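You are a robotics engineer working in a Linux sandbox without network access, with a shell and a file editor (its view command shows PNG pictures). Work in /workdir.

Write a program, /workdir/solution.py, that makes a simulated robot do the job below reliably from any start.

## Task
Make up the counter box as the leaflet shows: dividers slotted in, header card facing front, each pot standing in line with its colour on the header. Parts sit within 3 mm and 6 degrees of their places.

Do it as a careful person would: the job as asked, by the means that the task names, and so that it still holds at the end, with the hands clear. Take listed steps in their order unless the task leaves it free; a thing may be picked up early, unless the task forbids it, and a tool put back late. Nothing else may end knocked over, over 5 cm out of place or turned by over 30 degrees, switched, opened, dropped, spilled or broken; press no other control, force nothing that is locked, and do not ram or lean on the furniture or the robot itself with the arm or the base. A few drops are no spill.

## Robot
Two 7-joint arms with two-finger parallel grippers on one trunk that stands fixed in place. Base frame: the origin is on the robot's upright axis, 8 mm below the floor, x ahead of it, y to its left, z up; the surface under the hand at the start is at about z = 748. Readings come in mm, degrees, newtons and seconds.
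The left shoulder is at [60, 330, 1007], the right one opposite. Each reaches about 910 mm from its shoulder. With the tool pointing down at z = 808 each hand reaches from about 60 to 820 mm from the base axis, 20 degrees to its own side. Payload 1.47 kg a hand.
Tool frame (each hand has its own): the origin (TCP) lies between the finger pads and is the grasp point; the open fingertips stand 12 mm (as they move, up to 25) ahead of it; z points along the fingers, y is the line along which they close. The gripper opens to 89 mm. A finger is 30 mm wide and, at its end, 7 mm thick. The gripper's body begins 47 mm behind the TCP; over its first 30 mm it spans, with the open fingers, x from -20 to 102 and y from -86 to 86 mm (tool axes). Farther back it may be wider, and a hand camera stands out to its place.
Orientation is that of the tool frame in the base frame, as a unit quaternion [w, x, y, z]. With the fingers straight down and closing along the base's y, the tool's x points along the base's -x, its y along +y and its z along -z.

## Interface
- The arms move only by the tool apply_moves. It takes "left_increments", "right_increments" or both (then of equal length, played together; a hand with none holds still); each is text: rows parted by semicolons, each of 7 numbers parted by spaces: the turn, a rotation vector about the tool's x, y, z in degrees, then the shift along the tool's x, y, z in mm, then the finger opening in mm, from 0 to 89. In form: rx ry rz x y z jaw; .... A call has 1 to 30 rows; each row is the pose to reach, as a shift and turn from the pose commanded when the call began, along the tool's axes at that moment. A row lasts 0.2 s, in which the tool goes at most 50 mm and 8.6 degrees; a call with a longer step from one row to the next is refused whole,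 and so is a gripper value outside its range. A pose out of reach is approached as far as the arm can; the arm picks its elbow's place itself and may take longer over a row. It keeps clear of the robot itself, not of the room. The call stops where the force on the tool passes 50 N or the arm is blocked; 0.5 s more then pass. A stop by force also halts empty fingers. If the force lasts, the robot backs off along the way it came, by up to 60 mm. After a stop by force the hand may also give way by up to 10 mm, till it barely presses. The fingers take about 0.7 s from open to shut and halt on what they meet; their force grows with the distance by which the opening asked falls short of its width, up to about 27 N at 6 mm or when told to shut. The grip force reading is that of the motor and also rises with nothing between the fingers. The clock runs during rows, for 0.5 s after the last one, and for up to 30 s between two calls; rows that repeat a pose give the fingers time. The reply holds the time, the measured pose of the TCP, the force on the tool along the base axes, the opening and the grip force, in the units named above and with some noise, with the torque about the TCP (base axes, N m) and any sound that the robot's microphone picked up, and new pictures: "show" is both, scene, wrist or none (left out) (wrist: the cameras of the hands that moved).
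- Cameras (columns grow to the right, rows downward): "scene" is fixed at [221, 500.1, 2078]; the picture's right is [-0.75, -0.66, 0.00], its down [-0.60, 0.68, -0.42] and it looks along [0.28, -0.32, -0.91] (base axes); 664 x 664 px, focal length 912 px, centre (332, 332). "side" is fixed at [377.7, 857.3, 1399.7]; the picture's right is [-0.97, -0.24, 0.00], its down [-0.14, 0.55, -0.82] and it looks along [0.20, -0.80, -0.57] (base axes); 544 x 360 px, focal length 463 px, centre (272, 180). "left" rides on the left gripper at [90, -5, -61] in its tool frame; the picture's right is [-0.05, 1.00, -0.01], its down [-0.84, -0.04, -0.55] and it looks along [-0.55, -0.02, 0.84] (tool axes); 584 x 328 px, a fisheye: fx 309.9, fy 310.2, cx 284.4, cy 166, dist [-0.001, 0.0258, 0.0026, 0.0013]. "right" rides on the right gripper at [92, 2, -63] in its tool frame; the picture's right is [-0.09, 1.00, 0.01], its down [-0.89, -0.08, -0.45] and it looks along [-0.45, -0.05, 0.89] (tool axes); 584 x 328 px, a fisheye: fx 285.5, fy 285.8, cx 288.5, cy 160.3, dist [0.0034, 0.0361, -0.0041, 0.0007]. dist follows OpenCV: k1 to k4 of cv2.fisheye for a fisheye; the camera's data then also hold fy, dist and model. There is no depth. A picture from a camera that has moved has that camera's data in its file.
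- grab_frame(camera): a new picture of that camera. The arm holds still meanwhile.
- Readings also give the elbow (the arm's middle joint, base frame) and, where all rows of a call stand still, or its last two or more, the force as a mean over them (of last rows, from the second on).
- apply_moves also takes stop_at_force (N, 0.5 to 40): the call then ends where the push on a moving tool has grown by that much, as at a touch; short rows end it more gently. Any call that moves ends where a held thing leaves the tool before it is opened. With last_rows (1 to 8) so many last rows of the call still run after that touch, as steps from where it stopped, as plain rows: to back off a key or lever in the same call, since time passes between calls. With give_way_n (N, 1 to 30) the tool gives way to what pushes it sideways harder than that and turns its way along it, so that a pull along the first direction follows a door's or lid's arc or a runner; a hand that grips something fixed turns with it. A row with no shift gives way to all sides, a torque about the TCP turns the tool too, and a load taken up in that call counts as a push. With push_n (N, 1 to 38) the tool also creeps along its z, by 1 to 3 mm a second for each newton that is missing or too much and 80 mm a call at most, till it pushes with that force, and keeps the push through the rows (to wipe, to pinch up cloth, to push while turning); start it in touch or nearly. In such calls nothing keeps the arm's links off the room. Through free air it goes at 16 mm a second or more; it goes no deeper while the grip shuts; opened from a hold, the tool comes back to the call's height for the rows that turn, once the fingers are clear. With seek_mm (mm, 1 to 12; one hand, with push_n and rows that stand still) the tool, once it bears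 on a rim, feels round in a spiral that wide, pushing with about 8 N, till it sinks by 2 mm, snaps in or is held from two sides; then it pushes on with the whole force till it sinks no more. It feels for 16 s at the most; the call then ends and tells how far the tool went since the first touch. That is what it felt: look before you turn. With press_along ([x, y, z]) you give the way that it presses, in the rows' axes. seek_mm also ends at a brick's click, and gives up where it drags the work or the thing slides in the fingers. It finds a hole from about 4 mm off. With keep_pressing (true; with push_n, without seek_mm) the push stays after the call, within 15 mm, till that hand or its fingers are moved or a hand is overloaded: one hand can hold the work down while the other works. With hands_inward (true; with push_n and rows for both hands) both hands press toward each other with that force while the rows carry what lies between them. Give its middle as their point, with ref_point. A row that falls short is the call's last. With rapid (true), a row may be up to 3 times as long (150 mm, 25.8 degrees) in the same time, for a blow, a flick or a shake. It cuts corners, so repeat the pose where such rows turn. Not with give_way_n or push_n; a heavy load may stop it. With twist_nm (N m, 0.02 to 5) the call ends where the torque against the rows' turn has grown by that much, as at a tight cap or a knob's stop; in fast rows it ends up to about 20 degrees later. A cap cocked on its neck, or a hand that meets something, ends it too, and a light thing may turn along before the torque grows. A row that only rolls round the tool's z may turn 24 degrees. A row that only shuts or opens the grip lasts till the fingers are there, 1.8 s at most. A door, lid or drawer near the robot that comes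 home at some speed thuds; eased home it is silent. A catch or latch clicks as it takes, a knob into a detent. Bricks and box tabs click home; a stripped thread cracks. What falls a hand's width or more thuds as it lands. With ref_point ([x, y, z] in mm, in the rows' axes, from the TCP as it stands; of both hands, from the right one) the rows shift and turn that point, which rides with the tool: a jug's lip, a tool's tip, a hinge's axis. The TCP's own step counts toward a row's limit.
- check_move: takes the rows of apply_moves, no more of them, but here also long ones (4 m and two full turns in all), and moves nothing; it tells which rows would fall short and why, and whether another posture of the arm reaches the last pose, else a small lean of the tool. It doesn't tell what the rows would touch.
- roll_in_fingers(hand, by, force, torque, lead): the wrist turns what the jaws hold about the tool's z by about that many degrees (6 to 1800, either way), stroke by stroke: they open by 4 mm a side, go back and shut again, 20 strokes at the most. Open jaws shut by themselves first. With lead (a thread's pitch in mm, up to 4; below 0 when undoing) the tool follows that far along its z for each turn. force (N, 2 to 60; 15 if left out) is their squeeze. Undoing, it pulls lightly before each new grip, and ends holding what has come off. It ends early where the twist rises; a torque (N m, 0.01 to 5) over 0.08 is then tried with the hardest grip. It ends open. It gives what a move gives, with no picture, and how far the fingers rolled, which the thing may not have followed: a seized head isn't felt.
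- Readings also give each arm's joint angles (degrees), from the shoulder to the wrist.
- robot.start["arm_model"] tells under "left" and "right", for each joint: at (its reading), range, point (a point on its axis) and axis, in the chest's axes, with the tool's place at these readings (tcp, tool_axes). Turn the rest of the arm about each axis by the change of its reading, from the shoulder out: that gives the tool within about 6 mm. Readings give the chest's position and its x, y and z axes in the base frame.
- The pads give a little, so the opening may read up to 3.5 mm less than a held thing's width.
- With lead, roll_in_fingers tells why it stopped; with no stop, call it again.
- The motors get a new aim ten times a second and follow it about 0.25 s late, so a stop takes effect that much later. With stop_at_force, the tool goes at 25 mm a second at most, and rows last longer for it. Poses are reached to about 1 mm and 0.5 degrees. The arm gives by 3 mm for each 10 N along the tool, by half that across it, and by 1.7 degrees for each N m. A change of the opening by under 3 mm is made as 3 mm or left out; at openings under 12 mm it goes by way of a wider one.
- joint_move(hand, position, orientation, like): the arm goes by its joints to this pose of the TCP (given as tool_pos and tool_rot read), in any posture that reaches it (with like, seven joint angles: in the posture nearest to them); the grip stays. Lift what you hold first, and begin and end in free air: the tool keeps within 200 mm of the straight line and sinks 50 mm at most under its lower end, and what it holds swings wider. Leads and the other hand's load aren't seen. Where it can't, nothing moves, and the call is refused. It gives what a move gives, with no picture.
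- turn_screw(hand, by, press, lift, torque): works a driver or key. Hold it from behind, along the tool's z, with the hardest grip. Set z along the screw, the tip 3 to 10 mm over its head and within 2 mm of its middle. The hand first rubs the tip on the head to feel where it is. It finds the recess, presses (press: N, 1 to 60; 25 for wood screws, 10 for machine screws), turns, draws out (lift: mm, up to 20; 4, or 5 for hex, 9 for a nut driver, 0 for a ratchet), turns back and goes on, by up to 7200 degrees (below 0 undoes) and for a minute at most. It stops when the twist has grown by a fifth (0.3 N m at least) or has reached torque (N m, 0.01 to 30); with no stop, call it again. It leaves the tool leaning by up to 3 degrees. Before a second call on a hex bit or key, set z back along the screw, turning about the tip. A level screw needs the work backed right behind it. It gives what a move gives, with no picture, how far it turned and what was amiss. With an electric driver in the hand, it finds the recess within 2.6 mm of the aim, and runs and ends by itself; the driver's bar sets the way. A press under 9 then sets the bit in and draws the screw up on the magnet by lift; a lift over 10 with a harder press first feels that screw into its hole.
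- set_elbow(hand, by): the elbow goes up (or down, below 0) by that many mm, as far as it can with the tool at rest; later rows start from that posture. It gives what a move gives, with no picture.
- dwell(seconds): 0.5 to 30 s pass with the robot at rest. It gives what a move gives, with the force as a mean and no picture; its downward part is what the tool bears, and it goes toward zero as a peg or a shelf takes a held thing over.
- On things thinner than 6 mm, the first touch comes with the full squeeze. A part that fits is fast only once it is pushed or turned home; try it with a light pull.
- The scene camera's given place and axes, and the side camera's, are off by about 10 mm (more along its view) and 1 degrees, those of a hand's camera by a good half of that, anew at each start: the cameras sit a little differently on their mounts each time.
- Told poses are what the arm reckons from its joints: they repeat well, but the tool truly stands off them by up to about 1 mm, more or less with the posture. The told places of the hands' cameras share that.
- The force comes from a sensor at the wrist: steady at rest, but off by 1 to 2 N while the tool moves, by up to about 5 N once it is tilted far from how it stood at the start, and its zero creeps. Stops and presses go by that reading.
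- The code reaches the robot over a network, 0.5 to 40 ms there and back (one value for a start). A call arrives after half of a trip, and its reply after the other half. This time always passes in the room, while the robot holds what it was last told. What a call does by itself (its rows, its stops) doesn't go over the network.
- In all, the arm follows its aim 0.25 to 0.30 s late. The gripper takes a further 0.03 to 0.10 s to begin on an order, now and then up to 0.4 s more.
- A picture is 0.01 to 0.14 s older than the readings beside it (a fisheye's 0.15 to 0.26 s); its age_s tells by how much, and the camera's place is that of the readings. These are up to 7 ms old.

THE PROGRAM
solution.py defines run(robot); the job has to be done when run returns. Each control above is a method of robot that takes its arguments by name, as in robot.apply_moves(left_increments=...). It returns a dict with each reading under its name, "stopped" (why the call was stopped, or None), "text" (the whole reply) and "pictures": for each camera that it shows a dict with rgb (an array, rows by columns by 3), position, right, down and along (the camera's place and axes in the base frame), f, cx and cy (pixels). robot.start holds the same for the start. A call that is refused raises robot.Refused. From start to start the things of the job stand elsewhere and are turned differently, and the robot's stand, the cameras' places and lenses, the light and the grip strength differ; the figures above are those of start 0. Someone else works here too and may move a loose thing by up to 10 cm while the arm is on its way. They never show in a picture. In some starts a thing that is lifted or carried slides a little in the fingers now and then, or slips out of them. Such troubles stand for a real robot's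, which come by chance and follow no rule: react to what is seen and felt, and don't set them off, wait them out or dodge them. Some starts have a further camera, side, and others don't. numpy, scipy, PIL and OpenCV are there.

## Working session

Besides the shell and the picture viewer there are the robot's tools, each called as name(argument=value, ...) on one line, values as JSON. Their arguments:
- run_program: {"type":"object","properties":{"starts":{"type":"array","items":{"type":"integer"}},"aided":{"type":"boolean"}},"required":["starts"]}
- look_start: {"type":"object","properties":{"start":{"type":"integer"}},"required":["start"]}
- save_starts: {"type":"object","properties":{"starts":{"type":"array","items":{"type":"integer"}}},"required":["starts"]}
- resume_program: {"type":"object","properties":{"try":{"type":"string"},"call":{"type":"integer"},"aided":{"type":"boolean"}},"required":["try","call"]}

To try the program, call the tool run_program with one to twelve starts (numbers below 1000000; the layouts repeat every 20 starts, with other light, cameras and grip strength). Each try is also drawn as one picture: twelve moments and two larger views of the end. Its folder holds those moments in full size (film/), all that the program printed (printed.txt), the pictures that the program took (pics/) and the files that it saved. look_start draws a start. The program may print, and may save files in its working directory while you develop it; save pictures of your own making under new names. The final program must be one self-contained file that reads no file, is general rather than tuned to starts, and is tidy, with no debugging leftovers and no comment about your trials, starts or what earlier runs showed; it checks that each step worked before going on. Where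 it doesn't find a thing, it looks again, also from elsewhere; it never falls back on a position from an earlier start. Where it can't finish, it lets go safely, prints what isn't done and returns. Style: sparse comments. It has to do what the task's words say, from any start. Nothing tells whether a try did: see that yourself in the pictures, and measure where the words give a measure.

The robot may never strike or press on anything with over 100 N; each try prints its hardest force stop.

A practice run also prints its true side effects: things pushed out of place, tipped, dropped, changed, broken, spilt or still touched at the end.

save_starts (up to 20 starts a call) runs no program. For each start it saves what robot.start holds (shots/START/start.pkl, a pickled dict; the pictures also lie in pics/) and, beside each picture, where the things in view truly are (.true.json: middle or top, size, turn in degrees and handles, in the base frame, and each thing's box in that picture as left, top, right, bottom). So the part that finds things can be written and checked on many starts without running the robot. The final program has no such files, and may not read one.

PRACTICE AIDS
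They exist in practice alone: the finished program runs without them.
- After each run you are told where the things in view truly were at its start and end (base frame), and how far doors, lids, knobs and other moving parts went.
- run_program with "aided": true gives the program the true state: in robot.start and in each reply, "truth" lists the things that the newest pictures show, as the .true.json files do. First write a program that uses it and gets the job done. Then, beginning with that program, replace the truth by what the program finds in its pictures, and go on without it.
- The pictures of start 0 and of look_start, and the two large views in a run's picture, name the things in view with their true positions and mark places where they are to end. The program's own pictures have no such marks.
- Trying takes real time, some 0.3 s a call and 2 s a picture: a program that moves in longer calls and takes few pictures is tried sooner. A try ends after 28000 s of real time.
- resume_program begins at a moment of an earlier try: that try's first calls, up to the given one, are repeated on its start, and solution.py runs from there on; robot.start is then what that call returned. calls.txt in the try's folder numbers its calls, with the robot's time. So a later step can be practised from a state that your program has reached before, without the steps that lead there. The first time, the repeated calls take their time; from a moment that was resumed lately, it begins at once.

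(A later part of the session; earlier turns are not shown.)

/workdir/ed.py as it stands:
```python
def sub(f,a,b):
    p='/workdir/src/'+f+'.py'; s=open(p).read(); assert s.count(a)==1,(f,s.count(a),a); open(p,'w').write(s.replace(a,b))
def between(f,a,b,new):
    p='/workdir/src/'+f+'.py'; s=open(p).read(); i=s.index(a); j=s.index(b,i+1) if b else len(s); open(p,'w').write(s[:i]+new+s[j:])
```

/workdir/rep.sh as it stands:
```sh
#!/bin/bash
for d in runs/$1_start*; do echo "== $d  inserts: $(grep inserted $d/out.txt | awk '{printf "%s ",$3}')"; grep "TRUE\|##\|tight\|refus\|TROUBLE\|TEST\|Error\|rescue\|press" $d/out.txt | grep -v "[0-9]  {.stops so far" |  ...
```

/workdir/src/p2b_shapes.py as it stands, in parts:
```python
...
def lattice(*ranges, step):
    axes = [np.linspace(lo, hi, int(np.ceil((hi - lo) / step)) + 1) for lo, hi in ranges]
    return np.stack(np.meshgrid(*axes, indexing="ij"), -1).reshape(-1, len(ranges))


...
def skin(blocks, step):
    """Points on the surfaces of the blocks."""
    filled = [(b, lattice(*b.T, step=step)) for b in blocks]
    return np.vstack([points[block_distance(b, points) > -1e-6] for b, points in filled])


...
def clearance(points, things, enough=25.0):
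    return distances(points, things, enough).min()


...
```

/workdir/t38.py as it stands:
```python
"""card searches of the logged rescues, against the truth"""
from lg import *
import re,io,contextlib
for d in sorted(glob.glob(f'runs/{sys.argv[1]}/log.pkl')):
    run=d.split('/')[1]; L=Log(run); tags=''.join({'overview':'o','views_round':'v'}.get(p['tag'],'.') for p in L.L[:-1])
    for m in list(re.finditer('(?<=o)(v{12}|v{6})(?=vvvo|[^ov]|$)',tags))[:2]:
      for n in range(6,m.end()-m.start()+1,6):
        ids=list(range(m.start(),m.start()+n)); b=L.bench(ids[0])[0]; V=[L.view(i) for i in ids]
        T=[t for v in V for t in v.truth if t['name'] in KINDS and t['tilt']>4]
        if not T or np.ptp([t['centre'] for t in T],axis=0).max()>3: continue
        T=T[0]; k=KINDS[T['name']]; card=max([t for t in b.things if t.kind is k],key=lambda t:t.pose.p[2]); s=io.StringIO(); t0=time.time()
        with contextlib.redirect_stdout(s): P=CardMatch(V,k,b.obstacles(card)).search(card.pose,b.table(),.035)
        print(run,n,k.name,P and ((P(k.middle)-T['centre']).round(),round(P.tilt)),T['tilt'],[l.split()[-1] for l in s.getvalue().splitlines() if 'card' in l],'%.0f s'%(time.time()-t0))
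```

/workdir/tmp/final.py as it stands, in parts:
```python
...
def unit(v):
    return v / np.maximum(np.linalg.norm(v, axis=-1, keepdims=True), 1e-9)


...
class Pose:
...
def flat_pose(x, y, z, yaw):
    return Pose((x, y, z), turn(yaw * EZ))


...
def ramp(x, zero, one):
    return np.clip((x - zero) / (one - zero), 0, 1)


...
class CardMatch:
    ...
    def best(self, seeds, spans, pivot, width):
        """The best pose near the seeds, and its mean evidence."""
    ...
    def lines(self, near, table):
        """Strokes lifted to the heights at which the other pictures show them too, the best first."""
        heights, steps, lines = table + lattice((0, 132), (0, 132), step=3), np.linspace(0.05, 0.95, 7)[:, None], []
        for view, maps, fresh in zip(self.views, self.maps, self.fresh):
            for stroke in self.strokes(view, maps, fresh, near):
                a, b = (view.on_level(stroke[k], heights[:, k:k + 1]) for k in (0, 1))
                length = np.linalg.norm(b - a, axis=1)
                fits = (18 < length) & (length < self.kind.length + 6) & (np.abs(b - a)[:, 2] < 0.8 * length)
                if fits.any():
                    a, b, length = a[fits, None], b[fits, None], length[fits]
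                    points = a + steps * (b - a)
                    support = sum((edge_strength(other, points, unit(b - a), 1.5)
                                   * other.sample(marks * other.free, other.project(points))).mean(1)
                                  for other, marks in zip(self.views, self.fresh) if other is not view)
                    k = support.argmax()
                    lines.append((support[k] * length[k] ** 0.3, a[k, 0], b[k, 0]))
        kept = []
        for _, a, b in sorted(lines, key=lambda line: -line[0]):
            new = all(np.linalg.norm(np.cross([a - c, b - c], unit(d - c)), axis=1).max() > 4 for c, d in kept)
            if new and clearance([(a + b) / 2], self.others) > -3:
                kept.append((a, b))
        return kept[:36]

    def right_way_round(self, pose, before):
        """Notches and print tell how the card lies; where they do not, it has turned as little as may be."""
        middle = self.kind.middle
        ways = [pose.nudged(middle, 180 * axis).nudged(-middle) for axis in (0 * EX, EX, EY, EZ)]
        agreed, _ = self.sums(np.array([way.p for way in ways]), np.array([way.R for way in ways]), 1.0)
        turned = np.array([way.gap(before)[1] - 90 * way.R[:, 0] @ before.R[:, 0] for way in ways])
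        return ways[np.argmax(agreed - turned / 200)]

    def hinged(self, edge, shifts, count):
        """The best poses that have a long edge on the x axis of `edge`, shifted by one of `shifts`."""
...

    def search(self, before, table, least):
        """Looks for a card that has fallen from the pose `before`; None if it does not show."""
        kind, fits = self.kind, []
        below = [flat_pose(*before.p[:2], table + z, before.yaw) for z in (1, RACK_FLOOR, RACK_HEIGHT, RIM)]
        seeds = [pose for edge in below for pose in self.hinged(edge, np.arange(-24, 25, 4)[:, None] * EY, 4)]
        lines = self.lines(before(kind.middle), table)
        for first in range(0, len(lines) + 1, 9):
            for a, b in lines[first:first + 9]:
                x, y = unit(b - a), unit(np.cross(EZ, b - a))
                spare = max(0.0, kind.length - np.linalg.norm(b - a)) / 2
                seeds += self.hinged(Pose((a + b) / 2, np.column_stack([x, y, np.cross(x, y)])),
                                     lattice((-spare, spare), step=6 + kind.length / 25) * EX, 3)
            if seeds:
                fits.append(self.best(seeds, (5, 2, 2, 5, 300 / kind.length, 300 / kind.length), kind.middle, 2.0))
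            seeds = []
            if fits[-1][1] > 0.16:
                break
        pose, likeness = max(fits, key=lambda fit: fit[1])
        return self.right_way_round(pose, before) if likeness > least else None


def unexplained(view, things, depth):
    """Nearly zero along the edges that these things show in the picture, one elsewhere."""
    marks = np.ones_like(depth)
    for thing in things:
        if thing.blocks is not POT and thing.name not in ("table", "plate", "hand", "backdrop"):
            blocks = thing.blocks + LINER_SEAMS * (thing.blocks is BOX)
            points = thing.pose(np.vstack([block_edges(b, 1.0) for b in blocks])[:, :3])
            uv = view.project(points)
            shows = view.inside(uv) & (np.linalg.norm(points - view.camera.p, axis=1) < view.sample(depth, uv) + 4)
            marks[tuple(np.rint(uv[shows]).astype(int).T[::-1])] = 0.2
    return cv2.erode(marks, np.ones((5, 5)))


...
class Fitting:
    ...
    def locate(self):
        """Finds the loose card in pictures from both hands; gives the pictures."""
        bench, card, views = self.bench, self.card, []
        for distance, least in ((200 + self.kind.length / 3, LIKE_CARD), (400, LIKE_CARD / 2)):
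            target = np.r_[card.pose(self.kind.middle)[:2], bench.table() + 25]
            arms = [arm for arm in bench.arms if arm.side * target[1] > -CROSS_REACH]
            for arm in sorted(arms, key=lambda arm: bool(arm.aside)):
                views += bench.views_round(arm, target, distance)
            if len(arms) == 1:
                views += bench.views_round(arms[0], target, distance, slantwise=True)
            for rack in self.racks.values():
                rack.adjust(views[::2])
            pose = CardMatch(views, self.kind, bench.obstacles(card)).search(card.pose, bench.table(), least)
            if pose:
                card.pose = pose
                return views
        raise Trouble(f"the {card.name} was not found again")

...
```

View /workdir/tmp/a.png

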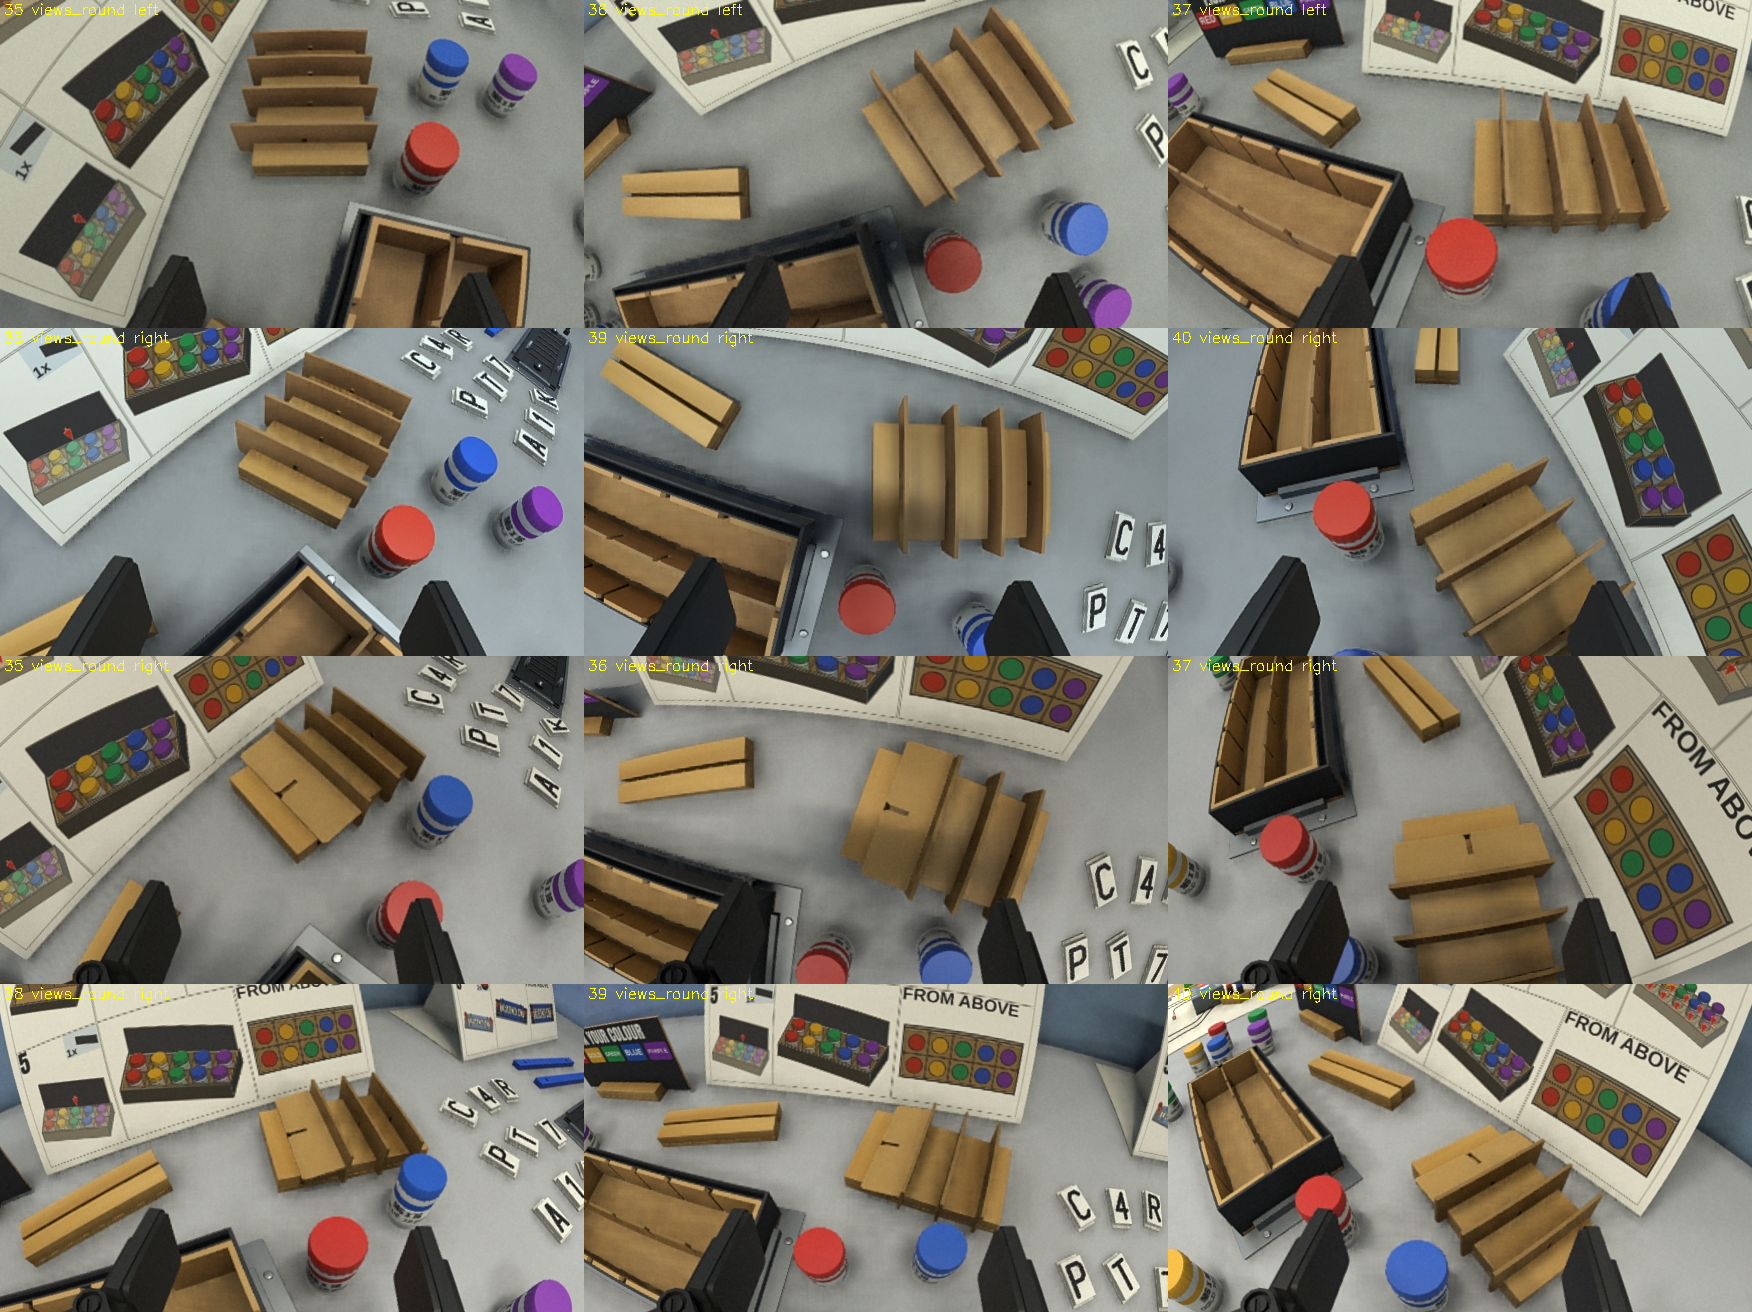

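```bash
cd /workdir && python - <<'EOF'
from ed import *
between('p5_find','''    def search(self, before, table, least):''','''def unexplained(''','''    def doubt(self, pose, before):
        """A fallen card rests on something, and not far from where it fell."""
        kind = self.kind
        far = np.linalg.norm((pose(kind.middle) - before(kind.middle))[:2]) - kind.height - kind.length / 10
        return 0.2 * ramp(far, 70, 270) + 0.05 * ramp(clearance(pose(skin([kind.block], 8)), self.others), 3, 10)

    def search(self, before, table, least):
        """Looks for a card that has fallen from the pose `before`; None if it does not show."""
        kind, fits = self.kind, []
        spans = (5, 2, 2, 5, 300 / kind.length, 300 / kind.length)
        below = [flat_pose(*before.p[:2], table + z, before.yaw) for z in (1, RACK_FLOOR, RACK_HEIGHT, RIM)]
        seeds = [pose for edge in below for pose in self.hinged(edge, np.arange(-24, 25, 4)[:, None] * EY, 4)]
        lines = self.lines(before(kind.middle), table)
        for first in range(0, max(len(lines), 1), 9):
            for a, b in lines[first:first + 9]:
                x, y = unit(b - a), unit(np.cross(EZ, b - a))
                spare = max(0.0, kind.length - np.linalg.norm(b - a)) / 2
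                seeds += self.hinged(Pose((a + b) / 2, np.column_stack([x, y, np.cross(x, y)])),
                                     lattice((-spare, spare), step=6 + kind.length / 25) * EX, 3)
            pose, likeness = self.best(seeds, spans, kind.middle, 2.0)
            fits.append((pose, likeness - self.doubt(pose, before)))
            print('      card',kind.name,fits[-1][0](kind.middle).round(),round(fits[-1][0].tilt),round(likeness,2),round(fits[-1][1],2))  #DEV
            if fits[-1][1] > 0.16:
                break
            seeds = []
        pose, likeness = max(fits, key=lambda fit: fit[1])
        return self.right_way_round(pose, before) if likeness > least else None


''')
sub('p5_find','''            if new and clearance([(a + b) / 2], self.others) > -3:''','''            close = np.linalg.norm(((a + b) / 2 - near)[:2]) < self.kind.length / 2 + 160
            if new and close and clearance([(a + b) / 2], self.others) > -3:''')
sub('p8_cards','(400, LIKE_CARD / 2)','(360, LIKE_CARD / 7)')
EOF
sed -i 's/,\.035)/,.01)/; s/and t\[.tilt.\]>4\]/and (t["tilt"]>4 or "026" in run and t["name"][0]=="s")]/; s/if not T or np.ptp.*continue/if not T: continue/; s/T=T\[0\]; k=/T=max(T,key=lambda t:t["centre"][1]) if "026" in run else T[0]; k=/' t38.py; nproc; for r in "026*[0-2]" "026*[3-9]" "025*" "023*" "022*"; do python t38.py "$r" > tmp/o_$(echo $r | tr -dc 0-9).txt 2>&1 & done; wait; cat tmp/o_0*.txt
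```

```text
2
022_start111 6 long divider (array([ 0., -0.,  1.]), 129) 127 ['0.28'] 8 s
022_start122 6 long divider (array([0., 0., 0.]), 96) 95 ['0.3'] 11 s
022_start122 6 long divider (array([ 0., -0.,  1.]), 90) 90 ['0.23'] 11 s
022_start123 6 long divider (array([ 1.,  0., -0.]), 87) 89 ['0.35'] 10 s
022_start123 6 long divider (array([ 0.,  0., -0.]), 87) 90 ['0.37'] 12 s
022_start124 6 long divider (array([ 1., -1., -2.]), 15) 16 ['0.13', '0.11', '0.06', '0.03'] 18 s
022_start124 12 long divider (array([-7., -1.,  6.]), 149) 16 ['0.04', '0.02', '0.02', '0.01'] 26 s
022_start124 6 long divider (array([ 0., -1.,  1.]), 29) 27 ['0.14', '0.15', '-0.03', '-0.01'] 12 s
022_start126 6 long divider (array([ 1., -1.,  0.]), 90) 90 ['0.19'] 6 s
022_start126 6 header card (array([ 1., -0., -0.]), 101) 101 ['0.31'] 9 s
022_start128 6 long divider (array([-1.,  1.,  2.]), 27) 25 ['0.18'] 4 s
022_start128 6 long divider (array([-0.,  0.,  1.]), 24) 25 ['0.21'] 4 s
023_start124 6 long divider (array([ 0., -1., -0.]), 125) 124 ['0.22'] 11 s
023_start124 6 long divider (array([ 1., -1., -0.]), 104) 103 ['0.22'] 12 s
023_start128 6 long divider (array([ 0.,  0., -1.]), 68) 69 ['0.35'] 10 s
023_start128 6 long divider (array([ 0.,  1., -1.]), 68) 69 ['0.35'] 11 s
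023_start129 6 long divider (array([ 1., -0.,  1.]), 61) 64 ['0.15', '0.15', '0.15', '0.07'] 23 s
023_start129 12 long divider (array([ -2.,  39., -10.]), 63) 64 ['0.08', '0.08', '0.08', '0.01'] 33 s
023_start130 6 long divider (array([-1., -1.,  0.]), 93) 90 ['0.18'] 7 s
023_start132 6 long divider (array([-0.,  1., -0.]), 63) 66 ['0.17'] 7 s
023_start132 12 long divider (array([-126.,   21.,   -5.]), 47) 66 ['0.1', '0.03', '0.03', '0.01'] 19 s
023_start133 6 long divider (array([-128.,   23.,    4.]), 5) 7 ['0.06', '0.06', '0.04', '0.05'] 9 s
023_start133 12 long divider (array([-1., 17.,  1.]), 177) 7 ['0.05', '0.05', '-0.01', '0.01'] 19 s
023_start133 6 long divider (array([-111.,   31.,  -10.]), 44) 7 ['0.06', '0.06', '0.03', '-0.1'] 9 s
023_start133 12 long divider (array([-1., 14., -2.]), 180) 7 ['0.05', '0.05', '0.03', '-0.01'] 19 s
023_start134 6 long divider (array([-0.,  1.,  1.]), 91) 90 ['0.18'] 4 s
023_start135 6 long divider (array([ 0.,  0., -0.]), 46) 40 ['0.14', '0.14', '0.14', '0.13'] 8 s
025_start140 6 short divider (array([  25., -149.,   21.]), 179) 90 ['0.16'] 10 s
025_start140 6 short divider (array([  25., -150.,   21.]), 178) 90 ['0.17'] 9 s
025_start142 6 short divider (array([-0.,  0.,  1.]), 90) 90 ['0.17'] 9 s
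025_start142 6 short divider (array([0., 0., 0.]), 91) 90 ['0.19'] 9 s
025_start149 6 short divider (array([1., 0., 0.]), 89) 90 ['0.22'] 8 s
025_start151 6 short divider (array([-37., 245.,  23.]), 1) 84 ['0.16', '0.12', '0.13', '0.08'] 13 s
025_start151 6 short divider (array([-35., 244.,  23.]), 1) 82 ['0.17'] 5 s
026_start140 6 short divider (array([-1., -0., -0.]), 0) 0 ['0.15', '0.15', '-0.09', '-0.05'] 19 s
026_start150 6 short divider (array([ 0., -1., -0.]), 17) 17 ['0.19'] 8 s
026_start151 6 short divider (array([-0., -0., -1.]), 180) 0 ['0.11', '0.07', '-0.02', '-0.01'] 19 s
026_start152 6 short divider (array([-1.,  0.,  2.]), 87) 89 ['0.25'] 10 s
026_start148 6 short divider (array([0., 0., 1.]), 91) 90 ['0.21'] 9 s
026_start153 6 short divider (array([-0., -1.,  1.]), 179) 0 ['0.13', '-0.12', '0.13', '-0.03'] 20 s
026_start154 6 short divider (array([ 26., 191.,  -1.]), 1) 80 ['0.06', '-0.01', '-0.0', '-0.04'] 16 s
026_start154 12 short divider (array([ 34., 192.,  11.]), 43) 80 ['0.01', '0.01', '-0.04', '0.01'] 27 s
026_start154 6 short divider None 80 ['0.01', '0.0', '-0.08', '-0.02'] 11 s
026_start154 12 short divider None 80 ['-0.09', '0.0', '-0.01', '-0.0'] 24 s
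026_start155 6 short divider (array([-0., -0., -1.]), 3) 2 ['0.14', '0.14', '0.02', '0.03'] 12 s
```

```bash
cd /workdir && ls && cat solution.py | head -50 && cat tmp/x1.json && wc -l src/* && cat rep.sh
```

```text
__pycache__
build.py
dev.py
devrun.py
ed.py
exp.py
fit0.py
fit1.py
g.py
g2.py
lg.py
mont.py
pics
rep.sh
runs
score.py
shots
solution.py
src
st.py
start0
t1.py
t10.py
t11.py
t12.py
t13.py
t14.py
t15.py
t16.py
t17.py
t18.py
t19.py
t2.py
t20.py
t21.py
t22.py
t23.py
t24.py
t25.py
t26.py
t27.py
t28.py
t29.py
t3.py
t30.py
t31.py
t32.py
t33.py
t34.py
t35.py
t36.py
t37.py
t38.py
t39.py
t4.py
t5.py
t6.py
t7.py
t8.py
t9.py
tmp
v.py
x1.py
import sys
sys.path.insert(0,'/workdir')
def run(robot):
    import devrun,x1
    devrun.dev(robot,x1.main)
{"plan":{"short":[1,2,3],"far":0.15,"push":0},"skip":["pots","header","divider 4"]}
      0 src/__pycache__
     97 src/p1_base.py
    209 src/p2_arm.py
    155 src/p2b_shapes.py
     98 src/p3_view.py
    303 src/p4_match.py
    414 src/p5_find.py
    236 src/p6_bench.py
    333 src/p7_plan.py
    377 src/p8_cards.py
    203 src/p9_pots.py
     82 src/pz_main.py
   2507 totalwc: src/__pycache__: Is a directory
```

```bash
cd /workdir && cat src/pz_main.py && cat x1.py
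```

```text
# ---------------------------------------------------------------- the job

class Job:
    def __init__(self, robot):
        self.bench = Bench(robot)
        self.racks = {kind: Rack(self.bench, kind) for kind in (HEADER, SHORT, LONG)}
        self.pots = Pots(self.bench)

    def survey(self):
        """Finds everything that is loose, with more pictures from elsewhere if some of it does not show."""
        bench, views = self.bench, []
        for arm in sorted(bench.arms, key=lambda arm: bool(arm.aside)):
            views += bench.views_round(arm, bench.box.pose.p, 270) if arm.box else bench.calibrate(arm)
            views += bench.overview(arm)
        for shift in (90, -90, None):
            found = [not rack.waiting or rack.find(views) for rack in self.racks.values()]
            self.pots.find(views)
            if shift is None or all(found) and not self.pots.missing():
                break
            views += [view for arm in bench.arms for view in bench.overview(arm, shift)]
        if not all(rack.base.pose for rack in self.racks.values()):
            raise Trouble("not all cards were found")
        header = self.racks[HEADER]
        self.pots.order = self.pots.order or read_header(views, header.base.pose, header.others())

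    def free_hands(self):
        for arm in self.bench.arms:
            if arm.load and arm.load.blocks is POT:
                self.pots.rest(arm)

    def persist(self, step, tries):
        """After a mishap, takes stock and has another go."""
        for attempt in range(tries):
            try:
                if attempt:
                    self.free_hands()
                    if step != self.survey and not any(arm.load for arm in self.bench.arms):
                        self.survey()
                return step()
            except Trouble as trouble:
                print('TROUBLE',trouble)  #DEV
                if attempt == tries - 1:
                    raise

    def fitting(self, kind, x, y, yaw):
        return Fitting(self.bench, self.racks, self.pots, kind, flat_pose(x, y, -DEPTH, yaw)).run

    def steps(self):
        yield "finding the box", self.bench.find_box, 1
        yield "finding the parts", self.survey, 3
        yield "the long divider", self.fitting(LONG, 0, 0, 90), 8
        for number, y in enumerate(LONG.notches[::-1], 1):
            yield f"short divider {number}", self.fitting(SHORT, 0, y, 0), 8
        yield "the pots", self.pots.fill, 10
        yield "the header card", self.fitting(HEADER, CHANNEL, 0, 90), 8
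        yield "the last check of the pots", self.pots.fill, 3

    def finish(self):
        for arm in sorted(self.bench.arms, key=lambda arm: bool(arm.load)):
            with suppress(Trouble):
                if arm.load:
                    self.bench.put_away(arm)
            with suppress(Trouble):
                self.bench.park(arm)

    def run(self):
        steps = list(self.steps())
        try:
            while steps:
                self.persist(*steps[0][1:])
                steps.pop(0)
            print("The counter box is made up.")
        except Trouble as trouble:
            print(f"Stopped: {trouble}. Not done: {', '.join(name for name, _, _ in steps)}.")
        finally:
            self.finish()


def run(robot):
    Job(robot).run()
from devrun import *
import os,json
_glide=Arm.glide
PLAN={}; COUNT={}; rng=np.random.default_rng(0)
def glide(self,path,jaw=None,rest=0):
    """test rig: lets go of the load somewhere on the way"""
    if not self.load or len(path)<6: return _glide(self,path,jaw,rest)
    k='pot' if self.load.blocks is POT else self.load.name.split()[0]; fresh=id(self.load) not in COUNT; COUNT[id(self.load)]=self.load; COUNT[k]=COUNT.get(k,0)+fresh
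    if not fresh or COUNT[k] not in PLAN.get(k,()): return _glide(self,path,jaw,rest)
    thing,self.load=self.load,None; n=int(rng.integers(3,len(path)+1)) if rng.random()<PLAN.get('far',.5) else min(len(path),int(rng.integers(3,6)))
    rows=self.rows(path[1:n:2]+[path[n-1]]); self.play(rows[:-1]+[(rows[-1][0],self.width+14)]*2); self.set_jaw(0)
    print('TEST drop',thing.name,n,len(path)); thing.pose=self.pose@self.hold; raise Trouble("test drop")
Arm.glide=glide
def seed(robot):
    global rng
    rng=np.random.default_rng(zlib.crc32(robot.start['pictures']['scene']['rgb'].tobytes()))
def main(robot):
    seed(robot); job=Job(robot); cfg=json.load(open('/workdir/tmp/x1.json')); PLAN.update(cfg['plan'])
    steps=[s for s in job.steps() if not any(w in s[0] for w in cfg['skip'])]
    job.steps=lambda:steps; job.run()
_pp=exp.plan_pickup; FORCE=[None]
def pp(b,c,pose,*a):
    if FORCE[0] is None:
        FORCE[0]=1
        if rng.random()<PLAN.get('push',0): print('TEST force push'); return np.inf,None
    return _pp(b,c,pose,*a)
exp.plan_pickup=pp
```

```bash
cd /workdir && cat src/p8_cards.py
```

```text
# ---------------------------------------------------------------- dividers and header

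class Rack:
    """The cards of one kind: finds them in their rack and draws them out."""

    def __init__(self, bench, kind):
        self.bench, self.kind = bench, kind
        self.base = Thing("rack", None, rack_bars(kind))
        self.waiting = {slot: Thing(kind.name, None, [kind.block], kind) for slot in kind.slots}
        self.fresh, self.misses = False, 0

    @property
    def parts(self):
        return [self.base, *self.waiting.values()]

    def others(self):
        return [thing for thing in (self.bench.box, *self.bench.things) if thing not in self.parts]

    def stand(self, pose):
        if self.base.pose is None:
            self.bench.things += self.parts
        self.base.pose = pose
        for slot, card in self.waiting.items():
            card.pose = pose.nudged(slot * EY)

    def find(self, views):
        """Searches the whole table, or round the place where the rack last stood."""
        last = self.base.pose
        if last:
            yaws, area = last.yaw + np.arange(-45, 46, 3), around(last.p, 130)
        else:
            yaws, area = np.arange(30, 151, 3) if self.kind is HEADER else np.arange(0, 180, 3), self.bench.area
        pose = find_rack(views, self.kind, list(self.waiting), yaws, self.bench.table(), area, self.others())
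        if pose:
            self.stand(pose)
        return pose is not None

    def adjust(self, views):
        """Follows a rack that has been nudged."""
        edges, blocks = rack_model(self.kind, self.waiting)
        pose, sharpness = edge_search(views, self.base.pose, edges, blocks, (12, 12, 0, 0, 0, 6), self.others())
        if sharpness > 0.35:
            self.stand(pose)

    def sight(self, arm):
        """A fresh look at the rack from some way off, and from elsewhere if need be."""
        target, views = self.base.pose(self.kind.height / 2 * EZ), []
        for turned, distance in ((0, 300), (-30, 360), (30, 360)):
            views.append(self.bench.view_from(arm, target, 0.4 * arm.bearing(target) + turned, 28, distance))
            if self.find(views):
                return
        raise Trouble(f"the {self.kind.name} was not found in its rack")

    def next_card(self):
        return min(self.waiting.items(), key=lambda item: np.linalg.norm(item[1].pose.p - self.bench.box.pose.p))

    def take(self, seat):
        bench, (slot, card) = self.bench, self.next_card()
        self.misses += 1
        arm = plan_card(bench, card, seat).arm
        if not self.fresh:
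            bench.park(bench.other(arm))
            self.sight(arm)
        self.fresh = False
        grip = plan_card(bench, card, seat)
        arm = grip.arm
        if not bench.other(arm).aside:
            bench.park(bench.other(arm))
        bench.reach_out(arm, grip.poses(card.pose)[0], grip.jaw)
        view = bench.look(arm)
        edges, blocks = rack_model(self.kind, self.waiting)
        level = self.base.pose.shifted((bench.table(arm) + RACK_FLOOR - self.base.pose.p[2]) * EZ)
        spans = (7 if self.kind is SHORT else 0, 6, 0, 0, 0, 3)
        pose, sharpness = edge_search([view], level, edges, blocks, spans, self.others())
        print('      hover',round(sharpness,2),(level.inv()@pose).p,round((level.inv()@pose).yaw,1))  #DEV
        if sharpness < 0.3:
            raise Trouble(f"the {self.kind.name} is not where it was")
        self.stand(pose)
        ready, round_it, held, drawn = grip.poses(card.pose)
        arm.move(ready.towards(round_it, 0.4))
        if arm.feel(round_it, 6, 5) > 3:
            arm.move(ready)
            raise Trouble(f"the fingers met something at the {self.kind.name}")
        if grip.tip:
            arm.move(held, step=5, angle=2.5, rest=1)
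        if not arm.grip(card, grip.tool, 3):
            arm.set_jaw(grip.jaw)
            arm.move(drawn)
            raise Trouble(f"the fingers missed the {self.kind.name}")
        self.misses = 0
        arm.move(drawn, step=5)
        say(arm,'   drawn')  #DEV
        del self.waiting[slot]
        self.fresh = True


class Fitting:
    """Brings one card into one seat, from its rack or from wherever it has fallen."""

    def __init__(self, bench, racks, pots, kind, seat):
        self.bench, self.racks, self.pots, self.kind, self.seat = bench, racks, pots, kind, seat
        self.card, self.known_hold, self.missed = None, False, []

    @property
    def holder(self):
        return next((arm for arm in self.bench.arms if self.card and arm.load is self.card), None)

    def run(self):
        rack = self.racks[self.kind]
        if self.card is None or self.card in rack.waiting.values():
            slot, self.card = rack.next_card()
            if rack.misses < 2:
                rack.take(self.seat)
                self.known_hold = True
            else:
                del rack.waiting[slot]
                rack.misses = 0
        if not self.holder and self.recover():
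            return
        for _ in range(3):
            if self.known_hold and self.way_in():
                return self.slot_in(self.holder)
            self.regrip(self.holder)
        raise Trouble(f"no hand has the {self.kind.name} by its top edge")

    def way_in(self):
        arm = self.holder
        return plan_seat(self.bench, arm, self.card, self.seat, arm.hold.inv(), HALF_IN)[1]

    def post(self, arm, goal):
        """Puts the idle hand where it sees the box and the card above it, clear of the card's way there."""
        bench, helper, target = self.bench, self.bench.other(arm), self.bench.box.pose(45 * EZ)
        way = [arm.aim, *bench.route(arm, goal, (arm.aim.p[2], goal.p[2]))[::-3]]
        passing = [replace(thing, pose=pose @ hold)
                   for pose in way for thing, hold in ((arm.hand, Pose()), (arm.load, arm.hold))]
        liked = 110 if self.kind is SHORT else 135
        options = []
        for distance, tilt, yaw in itertools.product((290, 340, 390, 440), (68, 60), range(95, 146, 10)):
            pose = helper.eye_pose(target, bench.box.pose.yaw + helper.side * yaw, -tilt, distance)
            there = helper.aim.gap(pose)[0] < 3
            options.append((distance / 50 + abs(yaw - liked) / 15 - tilt / 10 - 2.5 * there, there, pose))
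        for _, there, pose in sorted(options, key=lambda option: option[0]):
            points = pose(hand_points(OPEN))
            if (helper.slack(pose) > 15 and clearance(points, bench.obstacles()) > 20
                    and clearance(points, passing, 70) > 55):
                if not there:
                    bench.relocate(helper, pose, OPEN)
                helper.aside = "watching"
                return
        raise Trouble("the idle hand has no place to watch from")

    def watch(self, arm, box):
        """A picture from the idle hand, the step from the frame of `arm` to its own, and what may hide the card."""
        view = self.bench.look(self.bench.other(arm))
        across = self.bench.box_in(view) @ box.inv()
        others = self.bench.obstacles(self.card, *(rack.base for rack in self.racks.values()))
        return view, across, [replace(thing, pose=across @ thing.pose) for thing in (arm.hand, *others)]

    def measure(self, arm, box):
        """Takes note of how the card has slid in the fingers; tells whether it was seen."""
        view, across, others = self.watch(arm, box)
        match, guess = CardMatch([view], self.kind, others), across @ self.card.pose
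        pose, likeness = match.in_fingers(guess, arm.pinch, 1)
        if likeness < LIKE_CARD:
            pose, likeness = match.in_fingers(guess, arm.pinch, 2.5)
        if likeness > LIKE_CARD / 2 and (self.kind is not SHORT or max(pose.gap(guess)) > 2):
            arm.hold = (across @ arm.pose).inv() @ pose
        return likeness > LIKE_CARD / 2

    def slot_in(self, arm):
        bench, card, box, seat = self.bench, self.card, arm.box, self.way_in()
        for x, y in ((0, 0), (-1.2, 0), (0, 1.2), (0, -1.2), (1.5, 0), (-2.5, 0), (0, 2.4), (0, -2.4)):
            def tool(height):
                return box.nudged((x - (self.kind is SHORT), y, height)) @ seat @ arm.hold.inv()

            self.post(arm, tool(DEPTH + HOVER))
            bench.travel(arm, tool(DEPTH + HOVER))
            card.pose, self.known_hold = arm.pose @ arm.hold, False
            box = bench.box_in(bench.look(arm))
            if not self.measure(arm, box) and (x or y) or not self.way_in():
                raise Trouble(f"the {card.name} has slid too far in the fingers")
            arm.move(tool(DEPTH + 5), step=12, angle=3)
            arm.settle(tool(DEPTH + 5))
            arm.feel_along((tool(DEPTH - 8), 5, 2), (tool(5), 9, 5), (tool(-4), 9, 2))
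            height = (box.inv() @ arm.pose @ arm.hold).p[2] + DEPTH
            say(arm,f'   inserted 0 {height:.1f}')  #DEV
            if height < 4 or height < HALF_IN and bench.crowding([tool(0)], 3, card) == np.inf:
                break
            arm.move(tool(DEPTH + HOVER), step=10)
        else:
            raise Trouble(f"the {card.name} would not go into its slot")
        arm.set_jaw(14)
        card.pose, arm.load = box @ seat, None
        arm.move(arm.within_reach(arm.aim.shifted(60 * EZ)), step=15, rest=2)
        view, across, others = self.watch(arm, box)
        home = across @ card.pose
        pose, sharpness = edge_search([view], home, card_edges(self.kind, 4), card.blocks, (0, 0, 6, 0, 3, 0), others)
        off = home.inv() @ pose
        print('      seated',round(sharpness,2),off.p,round(off.tilt,1))  #DEV
        if max(height, off.p[2] + abs(off.R[2, 0]) * self.kind.length / 3) > 2.5 or sharpness < 0.25:
            self.press_home()

    def press_home(self):
        """Presses on the card's top edge with shut fingers, and feels that it is down."""
        bench, kind = self.bench, self.kind
        for x in (0,) if kind is SHORT else (-PITCH, PITCH):
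            tools = [(arm, arm.box @ self.seat @ pinch_tool(x, 0, side, lean).shifted(kind.height * EZ), lean)
                     for arm in bench.arms for side in (0, 180) for lean in range(0, 41, 5)]
            _, (arm, tool) = cheapest([(min(arm.strain(tool), 99) + lean / 15 + 3 * bool(arm.aside), (arm, tool))
                                       for arm, tool, lean in tools], lambda _: 0)
            if not bench.other(arm).aside:
                bench.park(bench.other(arm))
            bench.reach_out(arm, tool.shifted((HALF_IN + 8) * EZ), 0)
            arm.feel_along((tool.shifted(4 * EZ), 14, 4), (tool.shifted(-6 * EZ), 10, 2))
            height = arm.pose.p[2] - tool.p[2]
            say(arm,f'   pressed {height:.1f}')  #DEV
            arm.move(tool.shifted(50 * EZ), step=15)
            if height > 3.5:
                raise Trouble(f"the {kind.name} does not go right down")

    def locate(self):
        """Finds the loose card in pictures from both hands; gives the pictures."""
        bench, card, views = self.bench, self.card, []
        for distance, least in ((200 + self.kind.length / 3, LIKE_CARD), (360, LIKE_CARD / 7)):
            target = np.r_[card.pose(self.kind.middle)[:2], bench.table() + 25]
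            arms = [arm for arm in bench.arms if arm.side * target[1] > -CROSS_REACH]
            for arm in sorted(arms, key=lambda arm: bool(arm.aside)):
                views += bench.views_round(arm, target, distance)
            if len(arms) == 1:
                views += bench.views_round(arms[0], target, distance, slantwise=True)
            for rack in self.racks.values():
                rack.adjust(views[::2])
            pose = CardMatch(views, self.kind, bench.obstacles(card)).search(card.pose, bench.table(), least)
            if pose:
                card.pose = pose
                print('   rescue: card at',pose(self.kind.middle).round(),round(pose.yaw),round(pose.tilt))  #DEV
                return views
        raise Trouble(f"the {card.name} was not found again")

    def lay_flat(self, table):
        """A card that is seen all but flat on the table lies flat on it."""
        pose, middle = self.card.pose, self.kind.middle
        if pose(corners(self.kind.block))[:, 2].max() < table + 7.5:
            R = turn(np.degrees(np.cross(pose.R[:, 1], EZ)) * np.sign(pose.R[2, 1])) @ pose.R
            self.card.pose = Pose(np.r_[pose(middle)[:2], table + 1.5], R).nudged(-middle)

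    def recover(self):
        """Picks the loose card up; tells whether it has turned out to sit in its seat instead."""
        bench, card = self.bench, self.card
        self.known_hold = self.racks[self.kind].fresh = False
        for attempt in range(4):
            views = self.locate()
            seats = [bench.box.pose @ self.seat @ flip for flip in self.kind.flips]
            if any(np.all(np.array(card.pose.gap(seat)) < (6, 4)) for seat in seats):
                self.press_home()
                card.pose = seats[0]
                return True
            self.lay_flat(bench.table())
            cost, plan = plan_pickup(bench, card, card.pose, self.missed)
            print('   pickup cost',cost)  #DEV
            if cost + len(self.missed) > EASY_GRIP + 3 * attempt and self.drag():
                continue
            if plan:
                print('   rescue plan',plan[0].name,'tips',plan[1](24*EZ).round(),'z',(card.pose@plan[1]).R[:,2],plan[2:])  #DEV
                self.pick_up(views, *plan)
                return False
            if not self.push() and not self.pots.make_room(card):
                raise Trouble(f"no hand can get at the {card.name}")
        raise Trouble(f"the {card.name} cannot be picked up where it lies")

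    def pick_up(self, views, arm, tool, skew, jaw, width):
        bench, card = self.bench, self.card
        bench.park(bench.other(arm))
        bench.relocate(arm, (card.pose @ tool).nudged(-45 * EZ), jaw)
        views = [view for view in views if view.arm is arm] + [bench.look(arm)] * 2
        was=card.pose  #DEV
        card.pose = CardMatch(views, self.kind, bench.obstacles(card)).polish(card.pose, np.repeat([1, 0], 3))
        self.lay_flat(bench.table(arm))
        print('      hover',card.pose.p-was.p)  #DEV
        self.missed.append(tool)
        bench.grasp(arm, card, tool, width, abs(skew) / 3)
        say(arm,'   gripped')  #DEV
        arm.square_up()
        arm.feel(arm.within_reach(arm.aim.shifted(45 * EZ)), 15, 5)
        self.missed.clear()
        say(arm,'   lifted')  #DEV

    def drag(self):
        """Slides a card that lies on the table out into the open, under the fingertips; False if there is no way."""
        bench, card = self.bench, self.card
        plan = card.pose(corners(self.kind.block))[:, 2].max() < bench.table() + 12 and plan_drag(bench, card)
        if not plan:
            return False
        arm, tool, way = plan
        print('   rescue drag',arm.name,tool.p,tool.R[:,2],way[-1],len(way))  #DEV
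        bench.park(bench.other(arm))
        bench.relocate(arm, tool.shifted(40 * EZ), 0)
        arm.feel_along((tool.shifted(6 * EZ), 6, 5), (tool.shifted(-6 * EZ), 4, 1.5))
        start = arm.aim
        arm.move(*(start.shifted(shift - 2 * EZ) for shift in way), step=5)
        say(arm,'   dragged')  #DEV
        card.pose = card.pose.shifted(way[-1])
        arm.move(arm.within_reach(arm.aim.shifted(50 * EZ)), step=15)
        return True

    def push(self):
        """Pushes the card to where the fingers can get round it; False if there is no way."""
        plan = plan_push(self.bench, self.card)
        if plan is None:
            return False
        arm, tool, shift = plan
        print('   rescue push',arm.name,tool.p,shift)  #DEV
        self.bench.park(self.bench.other(arm))
        self.bench.relocate(arm, tool.shifted(40 * EZ), 0)
        if arm.feel(tool, 4, 3):
            arm.move(arm.pose.shifted(1.2 * EZ))
        start = arm.aim
        arm.feel(start.shifted(shift + POKE_GAP * unit(shift)), 8, 5)
        say(arm,'   pushed')  #DEV
        self.card.pose = self.card.pose.shifted(shift)
        arm.move(arm.aim.towards(start, 0.2), arm.within_reach(arm.aim.shifted(50 * EZ)), step=15)
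        return True

    def inspect(self, giver):
        """The pose of the held card as the other hand sees it, from three sides."""
        bench, card, eye = self.bench, self.card, self.bench.other(giver)
        card.pose = giver.pose @ giver.hold
        middle, points = card.pose(self.kind.middle), card.pose(face_rows(self.kind)[:, :3])
        options, views = [], []
        for yaw, tilt, farther in itertools.product(range(-120, 121, 20), range(-70, 31, 20), (0, 50)):
            pose = eye.eye_pose(middle, yaw, tilt, 170 + self.kind.length / 3 + farther)
            camera = pose @ eye.lens
            options.append((in_air(eye, pose) + 5 * (1 - abs(camera.R[:, 2] @ card.pose.R[:, 1])) + farther / 40
                            + 8 * hidden_from(camera.p, points, [giver.hand]).mean(), pose))

        def crowding(pose):
            if any((pose @ eye.lens).R[:, 2] @ view.camera.R[:, 2] > 0.85 for view in views):
                return np.inf
            near = clearance(pose(hand_points(OPEN)), [giver.hand, *bench.obstacles()], 40) < 35
            return np.inf if near or not wrists_apart(eye, pose, giver.pose) else 0.0

        for _ in range(3):
            _, pose = cheapest(options, crowding)
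            if pose:
                eye.aside = False
                bench.travel(eye, pose, OPEN)
                views.append(bench.look(eye))
        if len(views) < 2:
            raise Trouble(f"the other hand cannot get a look at the {card.name}")
        match = CardMatch(views, self.kind, [giver.hand, *bench.obstacles(card)])
        pose, likeness = match.in_fingers(card.pose, giver.pinch, 2.5, (3, 3, 2, 4 + giver.width / 5, 1.5, 3))
        if likeness < LIKE_CARD / 2:
            raise Trouble(f"the {card.name} is not seen in the hand")
        card.pose = match.right_way_round(pose, card.pose)
        giver.hold = giver.pose.inv() @ card.pose
        giver.square_up()

    def regrip(self, giver):
        """Shows the card to the other hand, which takes it by the top edge unless it is already held there."""
        bench, card, taker = self.bench, self.card, self.bench.other(giver)
        bench.park(taker)
        bench.travel(giver, plan_show(bench, giver, [] if self.way_in() else top_grips(bench, giver, self.seat)))
        say(giver,'   showing')  #DEV
        self.inspect(giver)
        self.known_hold = True
        tool = not self.way_in() and plan_taking(taker, giver.pose, card.pose, top_grips(bench, giver, self.seat))[1]
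        if tool:
            bench.travel(taker, (card.pose @ tool).nudged(-40 * EZ), 24)
            bench.grasp(taker, card, tool, 3, 2)
            say(taker,'   taken over')  #DEV
            giver.release(card.pose, giver.width + 16, 60)
        arm = self.holder
        bench.withdraw(bench.other(arm))
        if self.way_in():
            bench.travel(arm, arm.box.nudged((DEPTH + HOVER) * EZ) @ self.way_in() @ arm.hold.inv())
```

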